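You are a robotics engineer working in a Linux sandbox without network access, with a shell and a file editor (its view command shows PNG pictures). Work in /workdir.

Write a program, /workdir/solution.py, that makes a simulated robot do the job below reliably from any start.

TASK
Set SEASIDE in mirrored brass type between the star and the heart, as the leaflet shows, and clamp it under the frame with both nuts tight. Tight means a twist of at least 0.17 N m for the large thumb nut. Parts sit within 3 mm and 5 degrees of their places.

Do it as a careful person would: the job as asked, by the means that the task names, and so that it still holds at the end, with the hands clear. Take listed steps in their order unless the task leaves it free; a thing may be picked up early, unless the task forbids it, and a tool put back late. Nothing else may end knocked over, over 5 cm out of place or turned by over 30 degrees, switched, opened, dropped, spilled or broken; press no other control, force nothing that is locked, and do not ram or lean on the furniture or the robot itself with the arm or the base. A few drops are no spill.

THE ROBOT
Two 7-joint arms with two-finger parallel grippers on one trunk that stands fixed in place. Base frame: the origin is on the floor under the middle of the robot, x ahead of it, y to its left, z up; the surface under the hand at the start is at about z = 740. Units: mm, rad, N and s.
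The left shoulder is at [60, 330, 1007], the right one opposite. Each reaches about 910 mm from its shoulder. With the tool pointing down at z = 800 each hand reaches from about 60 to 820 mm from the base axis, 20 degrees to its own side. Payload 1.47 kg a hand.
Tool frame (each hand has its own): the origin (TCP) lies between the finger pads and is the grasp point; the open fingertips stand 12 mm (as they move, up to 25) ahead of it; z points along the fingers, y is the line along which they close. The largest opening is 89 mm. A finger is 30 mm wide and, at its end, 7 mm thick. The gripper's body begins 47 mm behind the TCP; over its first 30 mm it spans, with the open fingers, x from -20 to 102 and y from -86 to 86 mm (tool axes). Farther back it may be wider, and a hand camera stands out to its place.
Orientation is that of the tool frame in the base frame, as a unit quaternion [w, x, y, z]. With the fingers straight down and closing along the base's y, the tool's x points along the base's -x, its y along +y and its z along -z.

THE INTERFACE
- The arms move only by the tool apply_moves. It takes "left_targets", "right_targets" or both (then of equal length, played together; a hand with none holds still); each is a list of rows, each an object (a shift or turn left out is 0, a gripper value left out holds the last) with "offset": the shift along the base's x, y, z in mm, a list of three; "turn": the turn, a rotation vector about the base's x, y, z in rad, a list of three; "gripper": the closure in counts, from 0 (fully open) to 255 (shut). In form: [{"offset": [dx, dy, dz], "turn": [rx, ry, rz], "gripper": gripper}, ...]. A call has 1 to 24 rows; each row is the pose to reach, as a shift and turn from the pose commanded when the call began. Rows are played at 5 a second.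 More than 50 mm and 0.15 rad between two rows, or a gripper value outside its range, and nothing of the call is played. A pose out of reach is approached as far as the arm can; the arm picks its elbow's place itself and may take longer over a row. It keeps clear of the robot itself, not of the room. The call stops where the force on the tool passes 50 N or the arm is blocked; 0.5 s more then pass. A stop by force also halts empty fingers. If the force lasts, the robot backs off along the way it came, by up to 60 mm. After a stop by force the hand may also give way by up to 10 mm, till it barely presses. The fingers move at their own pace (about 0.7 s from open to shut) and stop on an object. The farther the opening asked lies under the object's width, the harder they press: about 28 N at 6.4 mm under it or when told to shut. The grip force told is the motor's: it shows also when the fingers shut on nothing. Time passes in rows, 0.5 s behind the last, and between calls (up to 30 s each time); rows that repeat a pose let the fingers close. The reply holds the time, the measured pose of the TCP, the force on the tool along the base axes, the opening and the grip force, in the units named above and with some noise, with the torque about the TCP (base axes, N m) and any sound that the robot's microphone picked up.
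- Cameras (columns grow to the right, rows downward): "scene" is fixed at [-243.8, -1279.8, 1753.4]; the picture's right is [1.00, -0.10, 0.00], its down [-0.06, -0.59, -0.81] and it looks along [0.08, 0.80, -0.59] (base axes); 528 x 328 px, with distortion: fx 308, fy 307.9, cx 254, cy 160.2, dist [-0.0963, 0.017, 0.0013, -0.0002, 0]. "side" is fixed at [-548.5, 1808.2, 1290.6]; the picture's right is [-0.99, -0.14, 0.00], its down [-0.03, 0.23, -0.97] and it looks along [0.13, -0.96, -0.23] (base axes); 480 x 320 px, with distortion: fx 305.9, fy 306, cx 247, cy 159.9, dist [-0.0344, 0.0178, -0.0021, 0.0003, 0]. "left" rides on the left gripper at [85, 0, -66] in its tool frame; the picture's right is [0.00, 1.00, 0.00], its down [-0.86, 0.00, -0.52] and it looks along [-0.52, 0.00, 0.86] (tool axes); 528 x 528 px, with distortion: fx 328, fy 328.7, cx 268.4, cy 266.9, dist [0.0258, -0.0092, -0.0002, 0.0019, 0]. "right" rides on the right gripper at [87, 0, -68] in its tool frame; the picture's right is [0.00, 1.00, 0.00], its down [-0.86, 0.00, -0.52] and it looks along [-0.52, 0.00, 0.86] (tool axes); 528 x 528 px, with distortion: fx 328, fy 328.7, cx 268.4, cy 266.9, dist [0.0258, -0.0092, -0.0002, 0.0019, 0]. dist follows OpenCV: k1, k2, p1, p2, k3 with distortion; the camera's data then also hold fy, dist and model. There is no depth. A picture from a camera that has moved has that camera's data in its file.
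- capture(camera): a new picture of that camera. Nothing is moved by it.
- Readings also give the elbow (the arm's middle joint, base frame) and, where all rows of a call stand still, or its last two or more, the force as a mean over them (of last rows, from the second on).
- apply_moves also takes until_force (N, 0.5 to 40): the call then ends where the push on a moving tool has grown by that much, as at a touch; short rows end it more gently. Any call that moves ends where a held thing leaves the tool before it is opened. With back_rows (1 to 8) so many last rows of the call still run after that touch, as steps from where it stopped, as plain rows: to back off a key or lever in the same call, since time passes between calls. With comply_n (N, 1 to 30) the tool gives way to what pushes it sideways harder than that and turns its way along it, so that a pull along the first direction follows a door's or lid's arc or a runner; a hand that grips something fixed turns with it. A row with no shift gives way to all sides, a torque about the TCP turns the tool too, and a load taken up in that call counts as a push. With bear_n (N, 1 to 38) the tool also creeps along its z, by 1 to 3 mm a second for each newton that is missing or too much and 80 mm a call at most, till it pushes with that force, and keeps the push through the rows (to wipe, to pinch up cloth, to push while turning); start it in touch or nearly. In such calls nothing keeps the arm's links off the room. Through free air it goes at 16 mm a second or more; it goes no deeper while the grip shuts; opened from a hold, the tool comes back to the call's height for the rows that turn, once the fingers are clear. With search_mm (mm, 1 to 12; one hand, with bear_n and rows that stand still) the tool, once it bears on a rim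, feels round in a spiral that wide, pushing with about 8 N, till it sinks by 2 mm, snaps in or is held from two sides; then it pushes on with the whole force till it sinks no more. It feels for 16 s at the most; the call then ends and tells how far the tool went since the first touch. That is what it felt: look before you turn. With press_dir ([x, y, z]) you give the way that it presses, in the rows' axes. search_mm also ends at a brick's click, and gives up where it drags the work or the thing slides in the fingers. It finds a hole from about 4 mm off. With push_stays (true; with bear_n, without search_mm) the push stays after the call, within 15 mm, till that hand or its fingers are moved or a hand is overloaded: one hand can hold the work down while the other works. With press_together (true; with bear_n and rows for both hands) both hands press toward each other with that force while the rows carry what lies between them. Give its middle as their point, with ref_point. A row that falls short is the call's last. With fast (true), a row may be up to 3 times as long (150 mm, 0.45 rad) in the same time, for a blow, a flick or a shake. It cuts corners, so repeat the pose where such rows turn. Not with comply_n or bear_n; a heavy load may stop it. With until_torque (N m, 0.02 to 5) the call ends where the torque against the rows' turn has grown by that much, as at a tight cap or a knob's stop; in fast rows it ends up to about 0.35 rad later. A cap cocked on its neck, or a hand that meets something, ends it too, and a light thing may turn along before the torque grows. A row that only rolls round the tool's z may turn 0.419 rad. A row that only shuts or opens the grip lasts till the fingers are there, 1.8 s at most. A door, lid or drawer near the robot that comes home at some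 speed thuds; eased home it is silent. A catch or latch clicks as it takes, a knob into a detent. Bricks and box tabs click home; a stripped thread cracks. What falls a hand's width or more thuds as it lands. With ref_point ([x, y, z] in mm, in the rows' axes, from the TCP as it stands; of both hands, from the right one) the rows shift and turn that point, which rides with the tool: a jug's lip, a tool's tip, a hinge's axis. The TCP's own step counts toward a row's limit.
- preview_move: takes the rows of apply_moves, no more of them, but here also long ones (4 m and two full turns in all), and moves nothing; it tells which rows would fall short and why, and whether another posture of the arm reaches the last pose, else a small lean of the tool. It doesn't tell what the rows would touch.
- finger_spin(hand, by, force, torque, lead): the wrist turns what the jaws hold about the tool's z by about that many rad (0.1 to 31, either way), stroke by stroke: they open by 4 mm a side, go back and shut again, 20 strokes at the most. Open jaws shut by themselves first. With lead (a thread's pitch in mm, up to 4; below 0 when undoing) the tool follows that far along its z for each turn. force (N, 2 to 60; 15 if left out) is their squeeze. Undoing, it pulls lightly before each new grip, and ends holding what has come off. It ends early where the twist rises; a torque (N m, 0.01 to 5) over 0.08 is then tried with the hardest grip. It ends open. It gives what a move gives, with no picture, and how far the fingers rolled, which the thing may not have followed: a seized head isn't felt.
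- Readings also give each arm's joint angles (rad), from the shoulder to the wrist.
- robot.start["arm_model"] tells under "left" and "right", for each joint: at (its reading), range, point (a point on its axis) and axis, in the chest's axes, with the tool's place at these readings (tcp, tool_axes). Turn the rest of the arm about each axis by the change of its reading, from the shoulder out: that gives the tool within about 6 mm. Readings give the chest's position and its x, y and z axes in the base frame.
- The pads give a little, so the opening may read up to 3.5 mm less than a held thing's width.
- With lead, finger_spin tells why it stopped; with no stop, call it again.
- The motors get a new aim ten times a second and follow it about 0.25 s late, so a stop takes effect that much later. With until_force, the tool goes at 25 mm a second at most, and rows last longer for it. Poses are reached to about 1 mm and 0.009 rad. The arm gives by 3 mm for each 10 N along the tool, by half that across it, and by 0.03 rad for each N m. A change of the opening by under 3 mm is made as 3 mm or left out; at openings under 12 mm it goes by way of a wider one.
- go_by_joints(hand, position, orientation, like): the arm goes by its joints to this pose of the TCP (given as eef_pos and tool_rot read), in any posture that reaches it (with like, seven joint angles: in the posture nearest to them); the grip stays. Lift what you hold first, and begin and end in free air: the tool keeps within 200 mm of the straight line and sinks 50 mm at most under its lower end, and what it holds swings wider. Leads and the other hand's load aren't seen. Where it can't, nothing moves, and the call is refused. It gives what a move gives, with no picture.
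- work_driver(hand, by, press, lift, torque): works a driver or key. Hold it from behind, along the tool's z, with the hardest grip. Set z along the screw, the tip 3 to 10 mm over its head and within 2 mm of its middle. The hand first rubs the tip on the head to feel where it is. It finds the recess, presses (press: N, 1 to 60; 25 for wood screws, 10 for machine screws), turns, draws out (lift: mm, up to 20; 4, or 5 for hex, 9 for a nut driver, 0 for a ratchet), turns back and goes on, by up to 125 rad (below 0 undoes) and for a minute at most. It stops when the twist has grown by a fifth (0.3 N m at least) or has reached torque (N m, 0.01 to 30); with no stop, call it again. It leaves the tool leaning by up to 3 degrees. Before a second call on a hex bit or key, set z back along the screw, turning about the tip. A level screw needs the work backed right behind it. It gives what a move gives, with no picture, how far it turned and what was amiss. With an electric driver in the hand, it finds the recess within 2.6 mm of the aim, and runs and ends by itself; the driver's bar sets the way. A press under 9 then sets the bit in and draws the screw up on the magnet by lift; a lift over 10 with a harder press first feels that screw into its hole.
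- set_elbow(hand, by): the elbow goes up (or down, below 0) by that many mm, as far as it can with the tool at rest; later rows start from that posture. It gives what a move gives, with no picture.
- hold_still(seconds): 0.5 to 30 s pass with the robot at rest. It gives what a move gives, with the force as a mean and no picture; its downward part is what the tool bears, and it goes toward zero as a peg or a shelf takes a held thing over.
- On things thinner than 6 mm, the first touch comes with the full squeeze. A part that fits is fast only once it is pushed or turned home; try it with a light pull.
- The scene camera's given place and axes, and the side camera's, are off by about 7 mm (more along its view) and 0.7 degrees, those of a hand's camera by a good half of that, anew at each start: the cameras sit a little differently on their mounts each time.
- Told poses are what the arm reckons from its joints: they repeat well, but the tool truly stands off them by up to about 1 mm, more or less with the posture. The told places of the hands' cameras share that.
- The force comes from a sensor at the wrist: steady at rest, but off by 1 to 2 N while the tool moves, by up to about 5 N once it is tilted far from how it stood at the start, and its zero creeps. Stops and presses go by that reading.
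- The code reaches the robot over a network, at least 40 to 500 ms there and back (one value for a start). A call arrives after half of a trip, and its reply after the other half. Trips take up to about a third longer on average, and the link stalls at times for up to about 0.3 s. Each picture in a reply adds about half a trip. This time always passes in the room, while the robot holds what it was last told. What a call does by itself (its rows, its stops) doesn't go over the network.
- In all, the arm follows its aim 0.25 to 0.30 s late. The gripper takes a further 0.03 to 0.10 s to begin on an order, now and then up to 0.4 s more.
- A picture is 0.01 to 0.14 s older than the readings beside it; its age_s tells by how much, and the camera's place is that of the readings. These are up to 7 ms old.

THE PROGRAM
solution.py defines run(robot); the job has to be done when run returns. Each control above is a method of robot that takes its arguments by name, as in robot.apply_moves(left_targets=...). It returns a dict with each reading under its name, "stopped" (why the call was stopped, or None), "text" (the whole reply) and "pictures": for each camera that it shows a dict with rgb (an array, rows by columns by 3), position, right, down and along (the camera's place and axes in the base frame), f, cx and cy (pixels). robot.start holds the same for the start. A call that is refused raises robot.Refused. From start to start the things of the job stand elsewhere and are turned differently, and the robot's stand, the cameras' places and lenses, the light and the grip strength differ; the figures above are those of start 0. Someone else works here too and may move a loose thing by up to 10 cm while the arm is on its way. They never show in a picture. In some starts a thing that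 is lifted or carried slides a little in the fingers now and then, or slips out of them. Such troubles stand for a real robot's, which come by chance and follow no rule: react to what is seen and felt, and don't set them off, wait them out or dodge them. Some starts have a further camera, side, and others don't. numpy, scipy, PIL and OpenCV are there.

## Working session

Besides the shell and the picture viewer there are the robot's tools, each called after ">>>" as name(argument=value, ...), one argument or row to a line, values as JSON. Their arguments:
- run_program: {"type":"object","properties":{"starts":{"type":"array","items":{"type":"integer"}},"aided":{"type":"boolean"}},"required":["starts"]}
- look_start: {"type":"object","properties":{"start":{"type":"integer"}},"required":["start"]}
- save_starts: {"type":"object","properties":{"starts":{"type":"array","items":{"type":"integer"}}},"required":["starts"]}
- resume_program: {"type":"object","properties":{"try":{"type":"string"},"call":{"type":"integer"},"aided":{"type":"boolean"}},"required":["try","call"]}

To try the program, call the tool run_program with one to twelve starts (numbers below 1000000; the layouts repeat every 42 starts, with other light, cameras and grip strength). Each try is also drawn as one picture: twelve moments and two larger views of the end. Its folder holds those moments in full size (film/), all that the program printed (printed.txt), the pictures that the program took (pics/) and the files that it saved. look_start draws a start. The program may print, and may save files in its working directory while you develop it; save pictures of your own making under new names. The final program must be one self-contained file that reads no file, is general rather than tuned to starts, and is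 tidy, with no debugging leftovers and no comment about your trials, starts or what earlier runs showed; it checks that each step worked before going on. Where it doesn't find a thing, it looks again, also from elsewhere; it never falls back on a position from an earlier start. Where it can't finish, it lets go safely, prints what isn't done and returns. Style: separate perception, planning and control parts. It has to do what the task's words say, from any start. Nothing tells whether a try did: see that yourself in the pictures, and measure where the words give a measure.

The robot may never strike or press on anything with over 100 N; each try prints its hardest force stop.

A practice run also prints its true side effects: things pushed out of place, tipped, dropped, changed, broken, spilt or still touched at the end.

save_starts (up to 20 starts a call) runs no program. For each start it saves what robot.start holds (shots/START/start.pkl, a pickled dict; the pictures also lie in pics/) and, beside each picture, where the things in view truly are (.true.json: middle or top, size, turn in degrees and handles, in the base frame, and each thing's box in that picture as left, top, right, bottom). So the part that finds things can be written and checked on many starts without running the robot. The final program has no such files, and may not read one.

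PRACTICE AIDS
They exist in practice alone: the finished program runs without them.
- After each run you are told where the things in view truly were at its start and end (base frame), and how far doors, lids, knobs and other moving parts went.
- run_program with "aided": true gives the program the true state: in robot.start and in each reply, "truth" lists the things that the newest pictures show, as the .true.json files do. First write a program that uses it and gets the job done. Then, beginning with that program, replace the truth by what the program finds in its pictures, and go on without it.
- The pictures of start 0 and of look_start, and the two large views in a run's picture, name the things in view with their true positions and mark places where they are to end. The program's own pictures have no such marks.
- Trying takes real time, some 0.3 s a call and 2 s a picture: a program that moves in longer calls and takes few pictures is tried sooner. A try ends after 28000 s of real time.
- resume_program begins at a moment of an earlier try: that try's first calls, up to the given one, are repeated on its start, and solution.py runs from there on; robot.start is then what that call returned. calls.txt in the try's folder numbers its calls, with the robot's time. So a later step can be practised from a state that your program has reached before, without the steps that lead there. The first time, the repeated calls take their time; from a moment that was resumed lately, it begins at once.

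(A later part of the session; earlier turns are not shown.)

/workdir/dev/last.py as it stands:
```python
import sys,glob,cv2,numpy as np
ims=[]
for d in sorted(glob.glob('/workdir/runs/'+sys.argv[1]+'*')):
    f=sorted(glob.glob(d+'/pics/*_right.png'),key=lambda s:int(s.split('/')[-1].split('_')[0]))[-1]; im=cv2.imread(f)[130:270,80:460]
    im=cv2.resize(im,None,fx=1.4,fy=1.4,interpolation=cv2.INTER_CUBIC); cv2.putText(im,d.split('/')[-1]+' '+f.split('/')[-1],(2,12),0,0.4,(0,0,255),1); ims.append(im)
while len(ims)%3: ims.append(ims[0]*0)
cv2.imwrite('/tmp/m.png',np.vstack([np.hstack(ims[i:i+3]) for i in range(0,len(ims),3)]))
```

View /tmp/m.png

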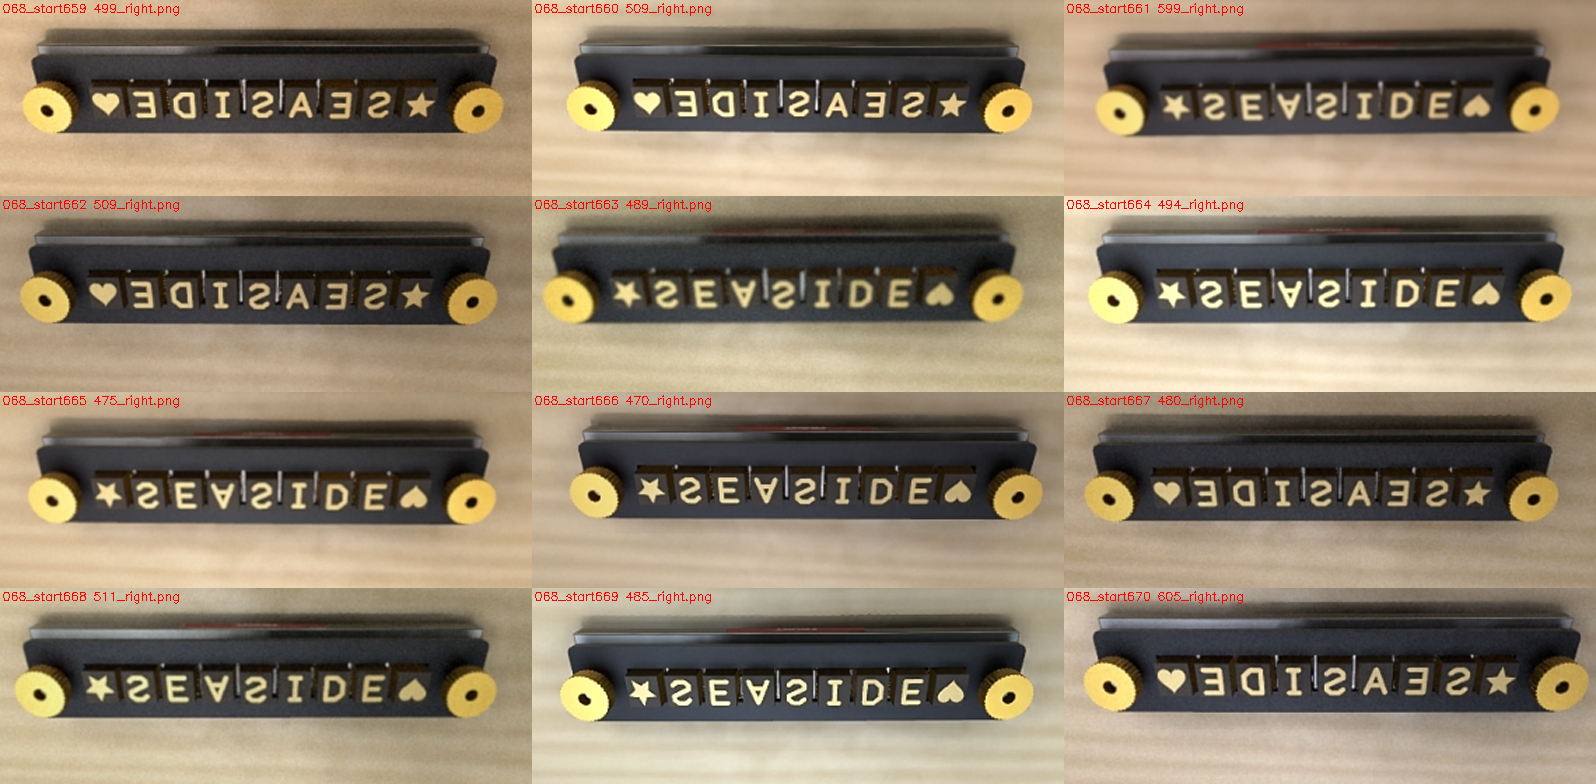

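>>> run_program(
  starts=[671,672,673,674,675,676,677,678,679,680,681,682],
)

```text
start 671: the program ran to its end; ended at 760 s after 457 calls; force stops 0; side effects: none; picture: runs/069_start671/film.png
truly, at the start (base frame, mm): type holder middle [619.0, -91.0, 760.0], turned 54.0 degrees; star type middle [607.0, 132.0, 760.0], turned 11.0 degrees; letter s type middle [668.0, 193.0, 760.0], turned 116.0 degrees; letter e type middle [540.0, 298.0, 760.0], turned -82.0 degrees; letter a type middle [540.0, 118.0, 760.0], turned -90.0 degrees; letter s type middle [612.0, 238.0, 760.0], turned 0.0 degrees; letter i type middle [540.0, 238.0, 760.0], turned -96.0 degrees; letter d type middle [684.0, 238.0, 760.0], turned 90.0 degrees; letter e type middle [609.0, 188.0, 760.0], turned -155.0 degrees; heart type middle [540.0, 178.0, 760.0], turned -85.0 degrees; clamp frame middle [643.0, -372.0, 756.0], turned -102.0 degrees; large thumb nut middle [541.0, -302.0, 758.0], turned 131.0 degrees; large thumb nut middle [564.0, -390.0, 758.0], turned -87.0 degrees; clamp board middle [608.0, -377.0, 748.0], turned -87.0 degrees; letter t type middle [612.0, 298.0, 760.0], turned 85.0 degrees; type board middle [610.0, 220.0, 744.0], turned -90.0 degrees
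truly, at the end (base frame, mm): type holder middle [399.0, -4.0, 760.0], turned 90.0 degrees; star type middle [400.0, 81.0, 766.0], turned 90.0 degrees; letter s type middle [399.0, -4.0, 766.0], turned 90.0 degrees; letter e type middle [399.0, 38.0, 766.0], turned 90.0 degrees; letter a type middle [400.0, 17.0, 766.0], turned 90.0 degrees; letter s type middle [400.0, 59.0, 766.0], turned -90.0 degrees; letter i type middle [400.0, -25.0, 766.0], turned -90.0 degrees; letter d type middle [400.0, -46.0, 766.0], turned 90.0 degrees; letter e type middle [400.0, -67.0, 766.0], turned 90.0 degrees; heart type middle [399.0, -88.0, 766.0], turned 90.0 degrees; clamp frame middle [400.0, -4.0, 763.0], turned -90.0 degrees; eyelet tin middle [515.0, -625.0, 755.0], turned -84.0 degrees; red tape gun middle [399.0, -728.0, 769.0], turned 0.0 degrees; clamp board middle [608.0, -377.0, 748.0], turned -87.0 degrees; letter t type middle [612.0, 298.0, 760.0], turned 85.0 degrees; type board middle [610.0, 220.0, 744.0], turned -90.0 degrees
Trying again to set type 5 (S), because a part slipped out of the left hand.
Trying again to put on the first nut, because a part slipped out of the right hand.
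SEASIDE is set and clamped.

start 672: the program ran to its end; ended at 773 s after 437 calls; force stops 0; side effects: none; picture: runs/069_start672/film.png
truly, at the start (base frame, mm): type holder middle [599.0, 30.0, 760.0], turned 44.0 degrees; star type middle [612.0, 218.0, 760.0], turned -90.0 degrees; letter s type middle [684.0, 278.0, 760.0], turned 90.0 degrees; letter e type middle [540.0, 398.0, 760.0], turned -82.0 degrees; letter a type middle [540.0, 218.0, 760.0], turned -90.0 degrees; letter s type middle [612.0, 338.0, 760.0], turned 0.0 degrees; letter i type middle [540.0, 338.0, 760.0], turned -96.0 degrees; letter d type middle [700.0, 338.0, 760.0], turned -30.0 degrees; letter e type middle [612.0, 278.0, 760.0], turned 180.0 degrees; heart type middle [540.0, 278.0, 760.0], turned -85.0 degrees; clamp frame middle [666.0, -290.0, 756.0], turned -111.0 degrees; large thumb nut middle [574.0, -247.0, 758.0], turned -77.0 degrees; large thumb nut middle [567.0, -316.0, 758.0], turned -91.0 degrees; clamp board middle [612.0, -307.0, 748.0], turned -91.0 degrees; type board middle [610.0, 320.0, 744.0], turned -90.0 degrees; letter f type middle [684.0, 218.0, 760.0], turned -90.0 degrees
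truly, at the end (base frame, mm): type holder middle [400.0, 1.0, 760.0], turned 86.0 degrees; star type middle [405.0, 85.0, 766.0], turned 86.0 degrees; letter s type middle [400.0, 1.0, 766.0], turned 86.0 degrees; letter e type middle [402.0, 43.0, 766.0], turned 86.0 degrees; letter a type middle [402.0, 22.0, 766.0], turned 86.0 degrees; letter s type middle [404.0, 64.0, 766.0], turned 86.0 degrees; letter i type middle [398.0, -20.0, 766.0], turned -94.0 degrees; letter d type middle [397.0, -41.0, 766.0], turned 86.0 degrees; letter e type middle [396.0, -62.0, 766.0], turned 86.0 degrees; heart type middle [395.0, -84.0, 766.0], turned 86.0 degrees; clamp frame middle [400.0, 0.0, 763.0], turned -94.0 degrees; red tape gun middle [399.0, -628.0, 769.0], turned 0.0 degrees; eyelet tin middle [515.0, -525.0, 755.0], turned -84.0 degrees; letter t type middle [612.0, 398.0, 760.0], turned 85.0 degrees; type board middle [610.0, 320.0, 744.0], turned -90.0 degrees; clamp board middle [612.0, -307.0, 748.0], turned -91.0 degrees
SEASIDE is set and clamped.

start 673: the program ran to its end; ended at 720 s after 432 calls; force stops 0; side effects: none; picture: runs/069_start673/film.png
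truly, at the start (base frame, mm): type holder middle [575.0, -133.0, 760.0], turned -14.0 degrees; star type middle [612.0, 118.0, 760.0], turned -90.0 degrees; letter s type middle [684.0, 178.0, 760.0], turned 90.0 degrees; letter e type middle [540.0, 298.0, 760.0], turned -82.0 degrees; letter a type middle [540.0, 118.0, 760.0], turned -90.0 degrees; letter s type middle [612.0, 238.0, 760.0], turned 0.0 degrees; letter i type middle [540.0, 238.0, 760.0], turned -96.0 degrees; letter d type middle [689.0, 256.0, 760.0], turned -129.0 degrees; letter e type middle [612.0, 178.0, 760.0], turned -180.0 degrees; heart type middle [540.0, 178.0, 760.0], turned -85.0 degrees; clamp frame middle [661.0, -385.0, 756.0], turned -66.0 degrees; large thumb nut middle [544.0, -320.0, 758.0], turned -91.0 degrees; large thumb nut middle [543.0, -400.0, 758.0], turned -91.0 degrees; type board middle [610.0, 220.0, 744.0], turned -90.0 degrees; letter t type middle [612.0, 298.0, 760.0], turned 85.0 degrees; clamp board middle [588.0, -391.0, 748.0], turned -91.0 degrees
truly, at the end (base frame, mm): type holder middle [401.0, -7.0, 760.0], turned -90.0 degrees; star type middle [400.0, -92.0, 766.0], turned -90.0 degrees; letter s type middle [401.0, -7.0, 766.0], turned 90.0 degrees; letter e type middle [401.0, 56.0, 766.0], turned -90.0 degrees; letter a type middle [401.0, -28.0, 766.0], turned -90.0 degrees; letter s type middle [401.0, -70.0, 766.0], turned 89.0 degrees; letter i type middle [401.0, 14.0, 766.0], turned -90.0 degrees; letter e type middle [401.0, -49.0, 766.0], turned -91.0 degrees; heart type middle [401.0, 78.0, 766.0], turned -90.0 degrees; clamp frame middle [401.0, -6.0, 763.0], turned -90.0 degrees; large thumb nut middle [400.0, -119.0, 777.0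], turned -124.0 degrees; large thumb nut middle [402.0, 105.0, 777.0], turned -120.0 degrees; eyelet tin middle [515.0, -625.0, 755.0], turned -84.0 degrees; red tape gun middle [399.0, -728.0, 769.0], turned 0.0 degrees; clamp board middle [588.0, -391.0, 748.0], turned -91.0 degrees; letter t type middle [612.0, 298.0, 760.0], turned 85.0 degrees
SEASIDE is set and clamped.

start 674: the program ran to its end; ended at 897 s after 507 calls; force stops 0; side effects: none; picture: runs/069_start674/film.png
truly, at the start (base frame, mm): type holder middle [611.0, -127.0, 760.0], turned 22.0 degrees; star type middle [612.0, 118.0, 760.0], turned -90.0 degrees; letter s type middle [674.0, 184.0, 760.0], turned -79.0 degrees; letter e type middle [540.0, 298.0, 760.0], turned -82.0 degrees; letter a type middle [540.0, 118.0, 760.0], turned -90.0 degrees; letter s type middle [623.0, 224.0, 760.0], turned -108.0 degrees; letter i type middle [540.0, 238.0, 760.0], turned -96.0 degrees; letter d type middle [684.0, 238.0, 760.0], turned 90.0 degrees; letter e type middle [612.0, 178.0, 760.0], turned 180.0 degrees; heart type middle [540.0, 178.0, 760.0], turned -85.0 degrees; clamp frame middle [662.0, -381.0, 759.0], turned -89.0 degrees; large thumb nut middle [560.0, -313.0, 758.0], turned -89.0 degrees; large thumb nut middle [544.0, -362.0, 758.0], turned 9.0 degrees; letter t type middle [612.0, 298.0, 760.0], turned 85.0 degrees; letter r type middle [684.0, 298.0, 760.0], turned -90.0 degrees; type board middle [610.0, 220.0, 744.0], turned -90.0 degrees
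truly, at the end (base frame, mm): type holder middle [402.0, -6.0, 760.0], turned 90.0 degrees; star type middle [402.0, 78.0, 766.0], turned 90.0 degrees; letter s type middle [402.0, -6.0, 766.0], turned -90.0 degrees; letter e type middle [402.0, 36.0, 766.0], turned 90.0 degrees; letter a type middle [402.0, 15.0, 766.0], turned 90.0 degrees; letter s type middle [402.0, 57.0, 766.0], turned -90.0 degrees; letter i type middle [402.0, -27.0, 766.0], turned -90.0 degrees; letter d type middle [402.0, -48.0, 766.0], turned 90.0 degrees; letter e type middle [402.0, -69.0, 766.0], turned 90.0 degrees; heart type middle [402.0, -90.0, 766.0], turned 90.0 degrees; clamp frame middle [402.0, -7.0, 763.0], turned -90.0 degrees; large thumb nut middle [402.0, 106.0, 777.0], turned -109.0 degrees; large thumb nut middle [401.0, -118.0, 777.0], turned -14.0 degrees; eyelet tin middle [515.0, -625.0, 755.0], turned -84.0 degrees; red tape gun middle [399.0, -728.0, 769.0], turned 0.0 degrees; clamp board middle [607.0, -382.0, 748.0], turned -89.0 degrees
Trying again to set type 3 (D), because a part slipped out of the left hand.
Trying again to set type 8 (S), because the left hand missed its grip.
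SEASIDE is set and clamped.

start 675: the program ran to its end; ended at 865 s after 453 calls; force stops 0; side effects: none; picture: runs/069_start675/film.png
truly, at the start (base frame, mm): type holder middle [613.0, -85.0, 760.0], turned -60.0 degrees; star type middle [662.0, 118.0, 760.0], turned -90.0 degrees; letter s type middle [734.0, 178.0, 760.0], turned 90.0 degrees; letter e type middle [594.0, 288.0, 760.0], turned 135.0 degrees; letter a type middle [590.0, 118.0, 760.0], turned -90.0 degrees; letter s type middle [675.0, 241.0, 760.0], turned -26.0 degrees; letter i type middle [590.0, 238.0, 760.0], turned -96.0 degrees; letter d type middle [749.0, 228.0, 760.0], turned 7.0 degrees; letter e type middle [662.0, 178.0, 760.0], turned 180.0 degrees; heart type middle [607.0, 185.0, 760.0], turned -152.0 degrees; clamp frame middle [711.0, -376.0, 759.0], turned -91.0 degrees; large thumb nut middle [612.0, -305.0, 758.0], turned -91.0 degrees; large thumb nut middle [593.0, -352.0, 758.0], turned -2.0 degrees; clamp board middle [656.0, -375.0, 748.0], turned -91.0 degrees; letter f type middle [734.0, 118.0, 760.0], turned -90.0 degrees
truly, at the end (base frame, mm): type holder middle [402.0, -6.0, 760.0], turned -91.0 degrees; star type middle [401.0, -90.0, 766.0], turned -91.0 degrees; letter s type middle [401.0, -69.0, 766.0], turned -90.0 degrees; letter e type middle [401.0, -48.0, 766.0], turned -91.0 degrees; clamp frame middle [402.0, -6.0, 763.0], turned -91.0 degrees; large thumb nut middle [400.0, -118.0, 777.0], turned -117.0 degrees; large thumb nut middle [403.0, 106.0, 777.0], turned -27.0 degrees; eyelet tin middle [565.0, -625.0, 755.0], turned -84.0 degrees; red tape gun middle [449.0, -728.0, 769.0], turned 0.0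 degrees; clamp board middle [656.0, -375.0, 748.0], turned -91.0 degrees
Trying again to set type 2 (E), because the left hand missed its grip.
Trying again to set type 4 (I), because a part slipped out of the left hand.
SEASIDE is set and clamped.

start 676: the program ran to its end; ended at 1030 s after 561 calls; force stops 0; side effects: none; picture: runs/069_start676/film.png
truly, at the start (base frame, mm): type holder middle [582.0, -24.0, 760.0], turned -34.0 degrees; star type middle [612.0, 168.0, 760.0], turned -90.0 degrees; letter s type middle [684.0, 228.0, 760.0], turned 90.0 degrees; letter e type middle [540.0, 348.0, 760.0], turned -82.0 degrees; letter a type middle [540.0, 168.0, 760.0], turned -90.0 degrees; letter s type middle [601.0, 276.0, 760.0], turned 91.0 degrees; letter i type middle [540.0, 288.0, 760.0], turned -96.0 degrees; letter d type middle [684.0, 288.0, 760.0], turned 90.0 degrees; letter e type middle [612.0, 228.0, 760.0], turned -180.0 degrees; heart type middle [540.0, 228.0, 760.0], turned -85.0 degrees; clamp frame middle [652.0, -368.0, 759.0], turned -98.0 degrees; large thumb nut middle [577.0, -303.0, 758.0], turned -4.0 degrees; large thumb nut middle [551.0, -364.0, 758.0], turned -98.0 degrees; letter t type middle [612.0, 348.0, 760.0], turned 85.0 degrees; type board middle [610.0, 270.0, 744.0], turned -90.0 degrees; letter r type middle [684.0, 348.0, 760.0], turned -90.0 degrees
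truly, at the end (base frame, mm): type holder middle [401.0, -7.0, 760.0], turned -90.0 degrees; star type middle [401.0, -91.0, 766.0], turned -90.0 degrees; letter s type middle [401.0, -7.0, 766.0], turned 90.0 degrees; letter e type middle [401.0, 56.0, 766.0], turned -90.0 degrees; letter a type middle [401.0, -28.0, 766.0], turned -90.0 degrees; letter s type middle [401.0, -70.0, 766.0], turned 90.0 degrees; letter i type middle [401.0, 14.0, 766.0], turned -90.0 degrees; letter d type middle [402.0, 35.0, 766.0], turned -90.0 degrees; letter e type middle [401.0, -49.0, 766.0], turned -90.0 degrees; heart type middle [401.0, 77.0, 766.0], turned -90.0 degrees; clamp frame middle [402.0, -7.0, 763.0], turned -90.0 degrees; large thumb nut middle [400.0, -119.0, 777.0], turned -34.0 degrees; large thumb nut middle [402.0, 105.0, 777.0], turned -125.0 degrees; eyelet tin middle [515.0, -575.0, 755.0], turned -84.0 degrees; red tape gun middle [399.0, -678.0, 769.0], turned 0.0 degrees; clamp board middle [597.0, -360.0, 748.0], turned -98.0 degrees
Trying again to set type 1 (heart), because a part slipped out of the left hand.
Trying again to set type 3 (D), because a part slipped out of the left hand.
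Trying again to set type 8 (S), because a part slipped out of the left hand.
SEASIDE is set and clamped.

start 677: the program ran to its end; ended at 783 s after 436 calls; force stops 0; side effects: none; picture: runs/069_start677/film.png
truly, at the start (base frame, mm): type holder middle [605.0, -29.0, 760.0], turned -176.0 degrees; star type middle [662.0, 168.0, 760.0], turned -90.0 degrees; letter s type middle [734.0, 228.0, 760.0], turned 90.0 degrees; letter e type middle [590.0, 348.0, 760.0], turned -82.0 degrees; letter a type middle [571.0, 162.0, 760.0], turned 58.0 degrees; letter s type middle [662.0, 288.0, 760.0], turned 0.0 degrees; letter i type middle [590.0, 288.0, 760.0], turned -96.0 degrees; letter d type middle [734.0, 288.0, 760.0], turned 90.0 degrees; letter e type middle [657.0, 218.0, 760.0], turned -71.0 degrees; heart type middle [590.0, 228.0, 760.0], turned -85.0 degrees; clamp frame middle [722.0, -320.0, 759.0], turned -89.0 degrees; large thumb nut middle [621.0, -251.0, 758.0], turned -89.0 degrees; large thumb nut middle [602.0, -318.0, 758.0], turned -125.0 degrees; type board middle [660.0, 270.0, 744.0], turned -90.0 degrees; letter t type middle [662.0, 348.0, 760.0], turned 85.0 degrees
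truly, at the end (base frame, mm): type holder middle [399.0, -5.0, 760.0], turned -90.0 degrees; star type middle [399.0, -90.0, 766.0], turned -90.0 degrees; letter s type middle [399.0, -5.0, 766.0], turned 90.0 degrees; letter e type middle [400.0, 58.0, 766.0], turned -90.0 degrees; letter a type middle [399.0, -26.0, 766.0], turned -90.0 degrees; letter s type middle [399.0, -68.0, 766.0], turned -90.0 degrees; letter i type middle [399.0, 16.0, 766.0], turned -91.0 degrees; letter d type middle [400.0, 37.0, 766.0], turned -90.0 degrees; letter e type middle [399.0, -47.0, 766.0], turned -91.0 degrees; heart type middle [400.0, 79.0, 766.0], turned -91.0 degrees; clamp frame middle [399.0, -5.0, 763.0], turned -91.0 degrees; red tape gun middle [449.0, -678.0, 769.0], turned 0.0 degrees; eyelet tin middle [565.0, -575.0, 755.0], turned -84.0 degrees; letter t type middle [662.0, 348.0, 760.0], turned 85.0 degrees; clamp board middle [667.0, -321.0, 748.0], turned -89.0 degrees; brown carton left bottom flap middle [338.0, -850.0, 750.0], turned to 0.0 degrees (shut 90.0, open 0.0)
truly, parts that move: brown carton left bottom flap turns from 90 (shut) to 0 (open) degrees: 0 at the start, 0 to 0 on the way, 0 at the end
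Trying again to set type 8 (S), because a part slipped out of the left hand.
SEASIDE is set and clamped.

start 678: the program ran to its end; ended at 1283 s after 630 calls; force stops 0; side effects: none; picture: runs/069_start678/film.png
truly, at the start (base frame, mm): type holder middle [708.0, -34.0, 760.0], turned -27.0 degrees; star type middle [712.0, 168.0, 760.0], turned -90.0 degrees; letter s type middle [788.0, 242.0, 760.0], turned 1.0 degrees; letter e type middle [640.0, 348.0, 760.0], turned -82.0 degrees; letter a type middle [640.0, 168.0, 760.0], turned -90.0 degrees; letter s type middle [712.0, 288.0, 760.0], turned 0.0 degrees; letter i type middle [640.0, 288.0, 760.0], turned -96.0 degrees; letter d type middle [784.0, 288.0, 760.0], turned 90.0 degrees; letter e type middle [725.0, 237.0, 760.0], turned 74.0 degrees; heart type middle [640.0, 228.0, 760.0], turned -85.0 degrees; clamp frame middle [749.0, -367.0, 759.0], turned -89.0 degrees; large thumb nut middle [648.0, -298.0, 758.0], turned -89.0 degrees; large thumb nut middle [645.0, -345.0, 758.0], turned -1.0 degrees
truly, at the end (base frame, mm): type holder middle [401.0, -6.0, 760.0], turned -90.0 degrees; star type middle [400.0, -91.0, 766.0], turned -90.0 degrees; letter s type middle [400.0, -69.0, 766.0], turned 89.0 degrees; letter e type middle [401.0, 57.0, 766.0], turned -90.0 degrees; letter a type middle [401.0, -27.0, 766.0], turned -90.0 degrees; letter s type middle [401.0, -6.0, 766.0], turned 90.0 degrees; letter i type middle [401.0, 15.0, 766.0], turned -91.0 degrees; letter d type middle [401.0, 36.0, 766.0], turned -90.0 degrees; letter e type middle [401.0, -48.0, 766.0], turned -91.0 degrees; heart type middle [401.0, 78.0, 766.0], turned -91.0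 degrees; clamp frame middle [401.0, -6.0, 763.0], turned -90.0 degrees; large thumb nut middle [400.0, -118.0, 777.0], turned 9.0 degrees; large thumb nut middle [402.0, 106.0, 777.0], turned -30.0 degrees; red tape gun middle [499.0, -678.0, 769.0], turned 0.0 degrees; eyelet tin middle [615.0, -575.0, 755.0], turned -84.0 degrees; clamp board middle [694.0, -368.0, 748.0], turned -89.0 degrees
Trying again to set type 3 (D), because a part slipped out of the left hand.
Trying again to set type 4 (I), because a part slipped out of the left hand.
Trying again to set type 6 (A), because a part slipped out of the left hand.
Trying again to set type 7 (E), because a part slipped out of the left hand.
Trying again to set type 7 (E), because a part slipped out of the left hand.
Trying again to put on the second nut, because a part slipped out of the right hand.
SEASIDE is set and clamped.

start 679: the program ran to its end; ended at 781 s after 456 calls; force stops 0; side effects: none; picture: runs/069_start679/film.png
truly, at the start (base frame, mm): type holder middle [664.0, -27.0, 760.0], turned 50.0 degrees; star type middle [662.0, 168.0, 760.0], turned -90.0 degrees; letter s type middle [734.0, 228.0, 760.0], turned 90.0 degrees; letter e type middle [590.0, 348.0, 760.0], turned -82.0 degrees; letter a type middle [590.0, 168.0, 760.0], turned -90.0 degrees; letter s type middle [662.0, 288.0, 760.0], turned 0.0 degrees; letter i type middle [590.0, 288.0, 760.0], turned -96.0 degrees; letter d type middle [734.0, 288.0, 760.0], turned 90.0 degrees; letter e type middle [681.0, 224.0, 760.0], turned -176.0 degrees; heart type middle [602.0, 243.0, 760.0], turned 39.0 degrees; clamp frame middle [708.0, -384.0, 759.0], turned -96.0 degrees; large thumb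 nut middle [617.0, -304.0, 758.0], turned -96.0 degrees; large thumb nut middle [608.0, -383.0, 758.0], turned -96.0 degrees; type board middle [660.0, 270.0, 744.0], turned -90.0 degrees; letter t type middle [662.0, 348.0, 760.0], turned 85.0 degrees; letter f type middle [734.0, 168.0, 760.0], turned -90.0 degrees
truly, at the end (base frame, mm): type holder middle [399.0, -4.0, 760.0], turned 90.0 degrees; star type middle [399.0, 80.0, 766.0], turned 90.0 degrees; letter s type middle [399.0, -4.0, 766.0], turned 90.0 degrees; letter e type middle [399.0, 38.0, 766.0], turned 90.0 degrees; letter a type middle [399.0, 17.0, 766.0], turned 90.0 degrees; letter s type middle [399.0, 59.0, 766.0], turned -90.0 degrees; letter i type middle [399.0, -25.0, 766.0], turned -90.0 degrees; letter d type middle [399.0, -46.0, 766.0], turned 90.0 degrees; letter e type middle [399.0, -67.0, 766.0], turned 90.0 degrees; heart type middle [399.0, -88.0, 766.0], turned 90.0 degrees; clamp frame middle [399.0, -4.0, 763.0], turned -90.0 degrees; large thumb nut middle [399.0, 108.0, 777.0], turned -124.0 degrees; large thumb nut middle [399.0, -116.0, 777.0], turned -124.0 degrees; red tape gun middle [449.0, -677.0, 769.0], turned 0.0 degrees; eyelet tin middle [565.0, -575.0, 755.0], turned -84.0 degrees; clamp board middle [654.0, -378.0, 748.0], turned -96.0 degrees
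SEASIDE is set and clamped.

start 680: the program ran to its end; ended at 798 s after 441 calls; force stops 0; side effects: none; picture: runs/069_start680/film.png
truly, at the start (base frame, mm): type holder middle [740.0, 73.0, 760.0], turned 49.0 degrees; star type middle [712.0, 268.0, 760.0], turned -90.0 degrees; letter s type middle [784.0, 328.0, 760.0], turned 90.0 degrees; letter e type middle [640.0, 448.0, 760.0], turned -82.0 degrees; letter a type middle [640.0, 268.0, 760.0], turned -90.0 degrees; letter s type middle [712.0, 388.0, 760.0], turned 0.0 degrees; letter i type middle [640.0, 388.0, 760.0], turned -96.0 degrees; letter d type middle [784.0, 388.0, 760.0], turned 90.0 degrees; letter e type middle [712.0, 328.0, 760.0], turned -180.0 degrees; heart type middle [656.0, 331.0, 760.0], turned 114.0 degrees; clamp frame middle [749.0, -270.0, 759.0], turned -84.0 degrees; large thumb nut middle [663.0, -225.0, 758.0], turned 57.0 degrees; large thumb nut middle [650.0, -290.0, 758.0], turned -84.0 degrees
truly, at the end (base frame, mm): type holder middle [401.0, 6.0, 760.0], turned 90.0 degrees; star type middle [401.0, 91.0, 766.0], turned 90.0 degrees; letter s type middle [401.0, 69.0, 766.0], turned 90.0 degrees; letter e type middle [401.0, 48.0, 766.0], turned 90.0 degrees; letter a type middle [401.0, 27.0, 766.0], turned 90.0 degrees; letter s type middle [401.0, 6.0, 766.0], turned -90.0 degrees; letter i type middle [401.0, -15.0, 766.0], turned -90.0 degrees; letter d type middle [401.0, -36.0, 766.0], turned 90.0 degrees; letter e type middle [401.0, -57.0, 766.0], turned 90.0 degrees; heart type middle [402.0, -78.0, 766.0], turned 90.0 degrees; clamp frame middle [402.0, 6.0, 763.0], turned -90.0 degrees; large thumb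 nut middle [401.0, 118.0, 777.0], turned 28.0 degrees; red tape gun middle [499.0, -577.0, 769.0], turned 0.0 degrees; eyelet tin middle [615.0, -475.0, 755.0], turned -84.0 degrees; brown carton left bottom flap middle [388.0, -750.0, 750.0], turned to 0.0 degrees (shut 90.0, open 0.0); brown carton left wall middle [475.0, -750.0, 750.0], turned to 2.0 degrees (shut 90.0, open 0.0)
truly, parts that move: brown carton left bottom flap turns from 90 (shut) to 0 (open) degrees: 0 at the start, 0 to 0 on the way, 0 at the end; brown carton left top flap turns from 90 (shut) to 0 (open) degrees: 0 at the start, 0 to 0 on the way, 0 at the end; brown carton left wall turns from 90 (shut) to 0 (open) degrees: 2 at the start, 2 to 2 on the way, 2 at the end
SEASIDE is set and clamped.

start 681: the program ran to its end; ended at 723 s after 418 calls; force stops 0; side effects: none; picture: runs/069_start681/film.png
truly, at the start (base frame, mm): type holder middle [663.0, 8.0, 760.0], turned 133.0 degrees; star type middle [662.0, 218.0, 760.0], turned -90.0 degrees; letter s type middle [734.0, 278.0, 760.0], turned 90.0 degrees; letter e type middle [590.0, 398.0, 760.0], turned -82.0 degrees; letter a type middle [590.0, 218.0, 760.0], turned -90.0 degrees; letter s type middle [662.0, 338.0, 760.0], turned 0.0 degrees; letter i type middle [602.0, 323.0, 760.0], turned -176.0 degrees; letter d type middle [724.0, 335.0, 760.0], turned -145.0 degrees; letter e type middle [662.0, 278.0, 760.0], turned 180.0 degrees; heart type middle [590.0, 278.0, 760.0], turned -85.0 degrees; clamp frame middle [692.0, -273.0, 759.0], turned -90.0 degrees; large thumb nut middle [592.0, -203.0, 758.0], turned -90.0 degrees; large thumb nut middle [592.0, -283.0, 758.0],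 turned -90.0 degrees; type board middle [660.0, 320.0, 744.0], turned -90.0 degrees; letter t type middle [662.0, 398.0, 760.0], turned 85.0 degrees
truly, at the end (base frame, mm): type holder middle [400.0, 4.0, 760.0], turned 90.0 degrees; star type middle [400.0, 87.0, 766.0], turned 90.0 degrees; letter s type middle [400.0, 3.0, 766.0], turned 90.0 degrees; letter e type middle [400.0, 45.0, 766.0], turned 90.0 degrees; letter a type middle [400.0, 24.0, 766.0], turned 90.0 degrees; letter s type middle [400.0, 67.0, 766.0], turned -90.0 degrees; letter i type middle [400.0, -18.0, 766.0], turned -90.0 degrees; letter d type middle [400.0, -39.0, 766.0], turned 90.0 degrees; letter e type middle [400.0, -60.0, 766.0], turned 90.0 degrees; heart type middle [400.0, -81.0, 766.0], turned 90.0 degrees; clamp frame middle [400.0, 3.0, 763.0], turned -90.0 degrees; large thumb nut middle [400.0, 116.0, 777.0], turned -116.0 degrees; red tape gun middle [449.0, -628.0, 769.0], turned 0.0 degrees; eyelet tin middle [565.0, -525.0, 755.0], turned -84.0 degrees; letter t type middle [662.0, 398.0, 760.0], turned 85.0 degrees; brown carton left bottom flap middle [338.0, -800.0, 750.0], turned to 0.0 degrees (shut 90.0, open 0.0)
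truly, parts that move: brown carton left bottom flap turns from 90 (shut) to 0 (open) degrees: 0 at the start, 0 to 0 on the way, 0 at the end
SEASIDE is set and clamped.

start 682: the program ran to its end; ended at 738 s after 438 calls; force stops 0; side effects: none; picture: runs/069_start682/film.png
truly, at the start (base frame, mm): type holder middle [557.0, -39.0, 760.0], turned -77.0 degrees; star type middle [593.0, 184.0, 760.0], turned 85.0 degrees; letter s type middle [684.0, 228.0, 760.0], turned 90.0 degrees; letter e type middle [540.0, 348.0, 760.0], turned -82.0 degrees; letter a type middle [540.0, 168.0, 760.0], turned -90.0 degrees; letter s type middle [612.0, 288.0, 760.0], turned 0.0 degrees; letter i type middle [540.0, 288.0, 760.0], turned -96.0 degrees; letter d type middle [677.0, 304.0, 760.0], turned 135.0 degrees; letter e type middle [612.0, 228.0, 760.0], turned 180.0 degrees; heart type middle [540.0, 228.0, 760.0], turned -85.0 degrees; clamp frame middle [665.0, -330.0, 759.0], turned -90.0 degrees; large thumb nut middle [547.0, -257.0, 758.0], turned -53.0 degrees; large thumb nut middle [565.0, -340.0, 758.0], turned -90.0 degrees; letter t type middle [612.0, 348.0, 760.0], turned 85.0 degrees; type board middle [610.0, 270.0, 744.0], turned -90.0 degrees; clamp board middle [610.0, -330.0, 748.0], turned -90.0 degrees
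truly, at the end (base frame, mm): type holder middle [401.0, -4.0, 760.0], turned -91.0 degrees; star type middle [400.0, -88.0, 766.0], turned -91.0 degrees; letter s type middle [401.0, -4.0, 766.0], turned 89.0 degrees; letter e type middle [402.0, 59.0, 766.0], turned -91.0 degrees; letter a type middle [401.0, -25.0, 766.0], turned -91.0 degrees; letter s type middle [401.0, -67.0, 766.0], turned 89.0 degrees; letter i type middle [402.0, 17.0, 766.0], turned -91.0 degrees; letter d type middle [402.0, 37.0, 766.0], turned -91.0 degrees; letter e type middle [401.0, -46.0, 766.0], turned -91.0 degrees; heart type middle [402.0, 79.0, 766.0], turned -91.0 degrees; clamp frame middle [402.0, -5.0, 763.0], turned -91.0 degrees; large thumb nut middle [400.0, -116.0, 777.0], turned -80.0 degrees; large thumb nut middle [402.0, 108.0, 777.0], turned -116.0 degrees; eyelet tin middle [515.0, -575.0, 755.0], turned -84.0 degrees; red tape gun middle [399.0, -678.0, 769.0], turned 0.0 degrees; letter t type middle [612.0, 348.0, 760.0], turned 85.0 degrees
SEASIDE is set and clamped.
```

```bash
cd /workdir; python3 dev/last.py 069; cmp solution.py /tmp/final_067.py && echo same; cat runs/06[789]_start*/printed.txt | sed -E 's/Trying again to (set type|lay the frame|put on the).*because/\1:/' | sort | uniq -c; grep -nE "truth|pickle|note\(|tag\(|_tb|open\(['\"]|start [0-9]" solution.py; sed -n 1,28p solution.py; grep -n "^# [A-Z]" solution.py
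```

```text
same
     36 SEASIDE is set and clamped.
      3 lay the frame: a part slipped out of the right hand.
      3 put on the: a part slipped out of the right hand.
     30 set type: a part slipped out of the left hand.
      1 set type: the fingers met something on the way down.
     10 set type: the left hand missed its grip.
      3 set type: the type does not go into its pocket.
"""Sets SEASIDE in mirrored brass type and clamps it under the frame.

The holder is slid to where both hands reach it.  The left hand sets the nine types from
one end of the row to the other, then the right hand lays the frame over them and screws
down the two thumb nuts.  Units are mm, rad and N; poses are 4 x 4 matrices.
"""
from contextlib import suppress
from dataclasses import dataclass, replace
from functools import cached_property, lru_cache

import cv2
import numpy as np
from numpy import pi, radians
from numpy.linalg import inv, norm
from scipy.spatial.transform import Rotation


# ======================================================================================
# Geometry
# ======================================================================================

def shift(x=0.0, y=0.0, z=0.0):
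    pose = np.eye(4)
    pose[:3, 3] = x, y, z
    return pose


def turn(x=0.0, y=0.0, z=0.0):
19:# Geometry
101:# The parts.  Each has its origin in the middle of its underside.
221:# Perception: cameras
416:# Perception: types
531:# Perception: holder, frame and nuts
590:# The holder's polished flanks mirror the table, so its grey ends at their upper edges.
845:# Perception: what is known of the table
980:# Planning
1205:# A nut is held by the top of its head alone, so that the turning fingers pass over the types.
1260:# Control
1450:# The job
```

View /tmp/m.png

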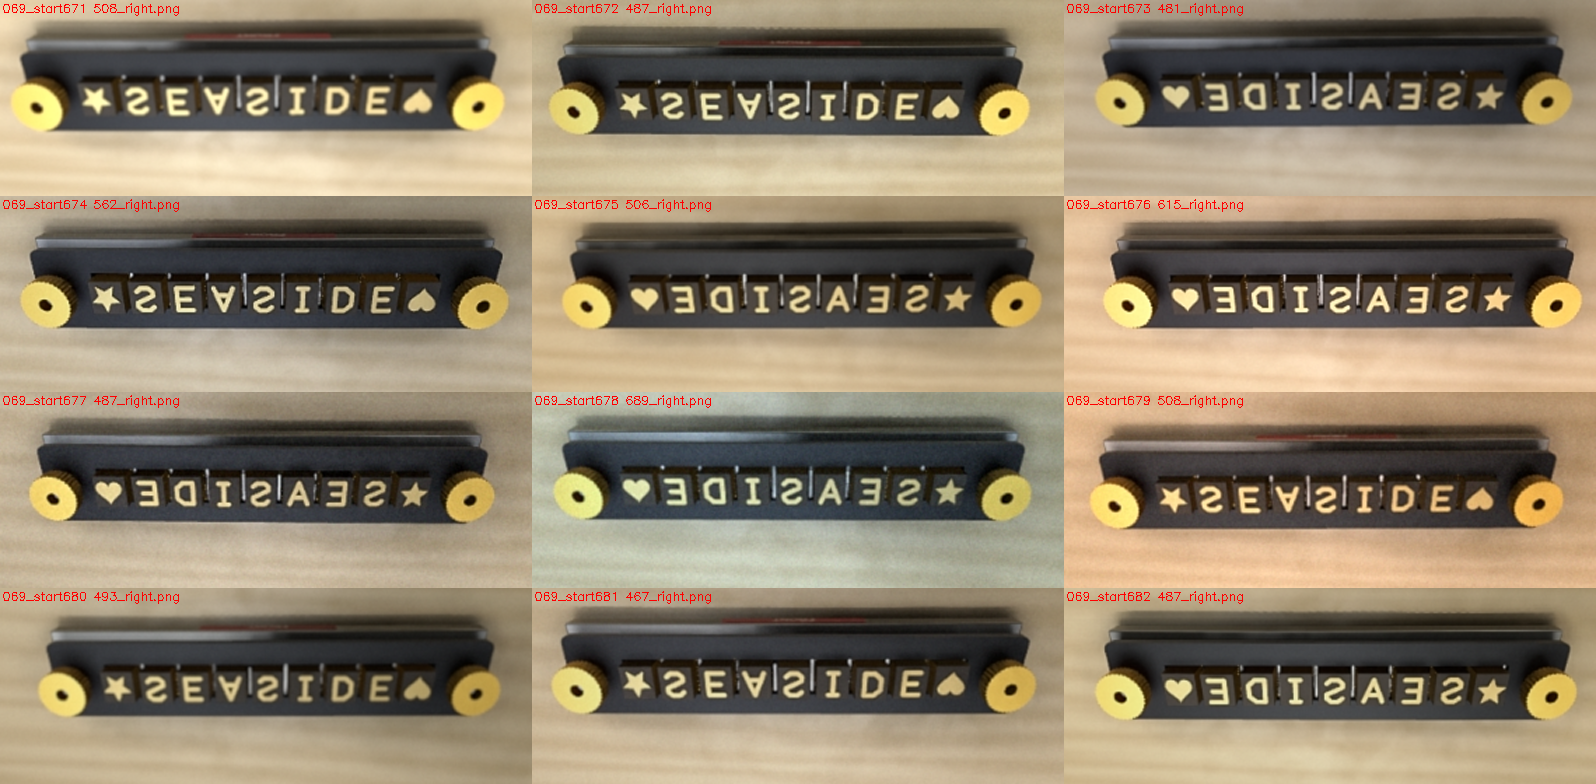

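```bash
cd /workdir/runs && for r in $(ls | cut -c1-3 | sort -u); do n=$(ls -d ${r}_* | wc -l); ok=$(grep -l "is set and clamped" ${r}_*/printed.txt 2>/dev/null | wc -l); echo -n "$r:$ok/$n "; done; echo; grep -H "Stopped" 04[047]_*/printed.txt 059_*/printed.txt 06*/printed.txt | cut -c1-160; ls 001_* 040_start* -d | head -3; ls $(ls -d 001_* | head -1); head -c 400 $(ls -d 001_* | head -1)/printed.txt
```

```text
004:0/1 005:0/1 006:0/1 007:0/1 008:0/6 009:0/1 010:0/1 011:0/1 012:0/1 013:0/1 014:0/1 015:0/1 016:0/1 017:0/3 018:0/1 019:0/4 020:0/8 021:0/8 022:0/6 023:0/3 024:0/10 025:0/1 026:0/2 027:0/4 028:0/1 029:0/4 030:0/1 031:0/1 032:12/12 033:0/4 034:0/1 035:0/1 036:0/1 037:0/1 038:12/12 039:12/12 040:12/12 041:0/1 042:0/1 043:8/8 044:12/12 045:2/2 046:0/1 047:10/12 049:4/4 058:12/12 059:12/12 060:12/12 061:11/12 063:2/2 064:12/12 067:12/12 068:12/12 069:12/12 
047_start351/printed.txt:Stopped, because the holder is not to be seen.
047_start352/printed.txt:Stopped, because no grip has room and is within reach.
061_start625/printed.txt:Stopped, because the left camera does not show the fingers.
040_start318
040_start319
040_start320
004_start3
005_start0
006_start0
007_start0
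008_start101
008_start102
008_start103
008_start109
008_start111
008_start114
009_start0
010_start0
011_start0
012_start0
013_start2
014_start2
015_start2
016_start2
017_start3
017_start4
017_start5
018_start2
019_start3
019_start4
019_start5
019_start6
020_start10
020_start11
020_start4
020_start5
020_start6
020_start7
020_start8
020_start9
021_start11
021_start12
021_start13
021_start14
021_start15
021_start16
021_start17
021_start4
022_start18
022_start19
022_start22
022_start23
022_start26
022_start27
023_start18
023_start19
023_start22
024_start15
024_start18
024_start19
024_start20
024_start21
024_start22
024_start23
024_start24
024_start25
024_start8
025_start21
026_start2
026_start5
027_start13
027_start4
027_start7
027_start9
028_start9
029_start14
029_start22
029_start28
029_start29
030_start28
031_start22
032_start1
032_start31
032_start32
032_start33
032_start34
032_start35
032_start36
032_start37
032_start38
032_start39
032_start40
032_start41
033_start30
033_start36
033_start44
033_start45
034_start45
035_start45
036_start45
037_start44
038_start210
038_start211
038_start212
038_start213
038_start214
038_start215
038_start216
038_start217
038_start218
038_start219
038_start220
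038_start221
039_start222
039_start223
039_start224
039_start225
039_start226
039_start227
039_start228
039_start229
039_start230
039_start231
039_start232
039_start233
040_start318
040_start319
040_start320
040_start321
040_start322
040_start323
040_start324
040_start325
040_start326
040_start327
040_start328
040_start329
041_start232
042_start221
043_start246
043_start247
043_start248
043_start249
043_start250
043_start251
043_start263
043_start272
044_start330
044_start331
044_start332
044_start333
044_start334
044_start335
044_start336
044_start337
044_start338
044_start339
044_start340
044_start341
045_start332
045_start337
046_start337
047_start342
047_start343
047_start344
047_start345
047_start346
047_start347
047_start348
047_start349
047_start350
047_start351
047_start352
047_start353
049_start351
049_start352
049_start393
049_start394
058_start425
058_start449
058_start477
058_start479
058_start481
058_start499
058_start519
058_start540
058_start541
058_start548
058_start553
058_start556
059_start600
059_start601
059_start602
059_start603
059_start604
059_start605
059_start606
059_start607
059_start608
059_start609
059_start610
059_start611
060_start612
060_start613
060_start614
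060_start615
060_start616
060_start617
060_start618
060_start619
060_start620
060_start621
060_start622
060_start623
061_start624
061_start625
061_start626
061_start627
061_start628
061_start629
061_start630
061_start631
061_start632
061_start633
061_start634
061_start635
063_start625
063_start627
064_start636
064_start637
064_start638
064_start639
064_start640
064_start641
064_start642
064_start643
064_start644
064_start645
064_start646
064_start647
067_start645
067_start648
067_start649
067_start650
067_start651
067_start652
067_start653
067_start654
067_start655
067_start656
067_start657
067_start658
068_start659
068_start660
068_start661
068_start662
068_start663
068_start664
068_start665
068_start666
068_start667
068_start668
068_start669
068_start670
069_start671
069_start672
069_start673
069_start674
069_start675
069_start676
069_start677
069_start678
069_start679
069_start680
069_start681
069_start682ls: cannot access '001_*': No such file or directory
ls: cannot access '001_*': No such file or directory
ls: cannot access '001_*': No such file or directory
head: cannot open '/printed.txt' for reading: No such file or directory
```

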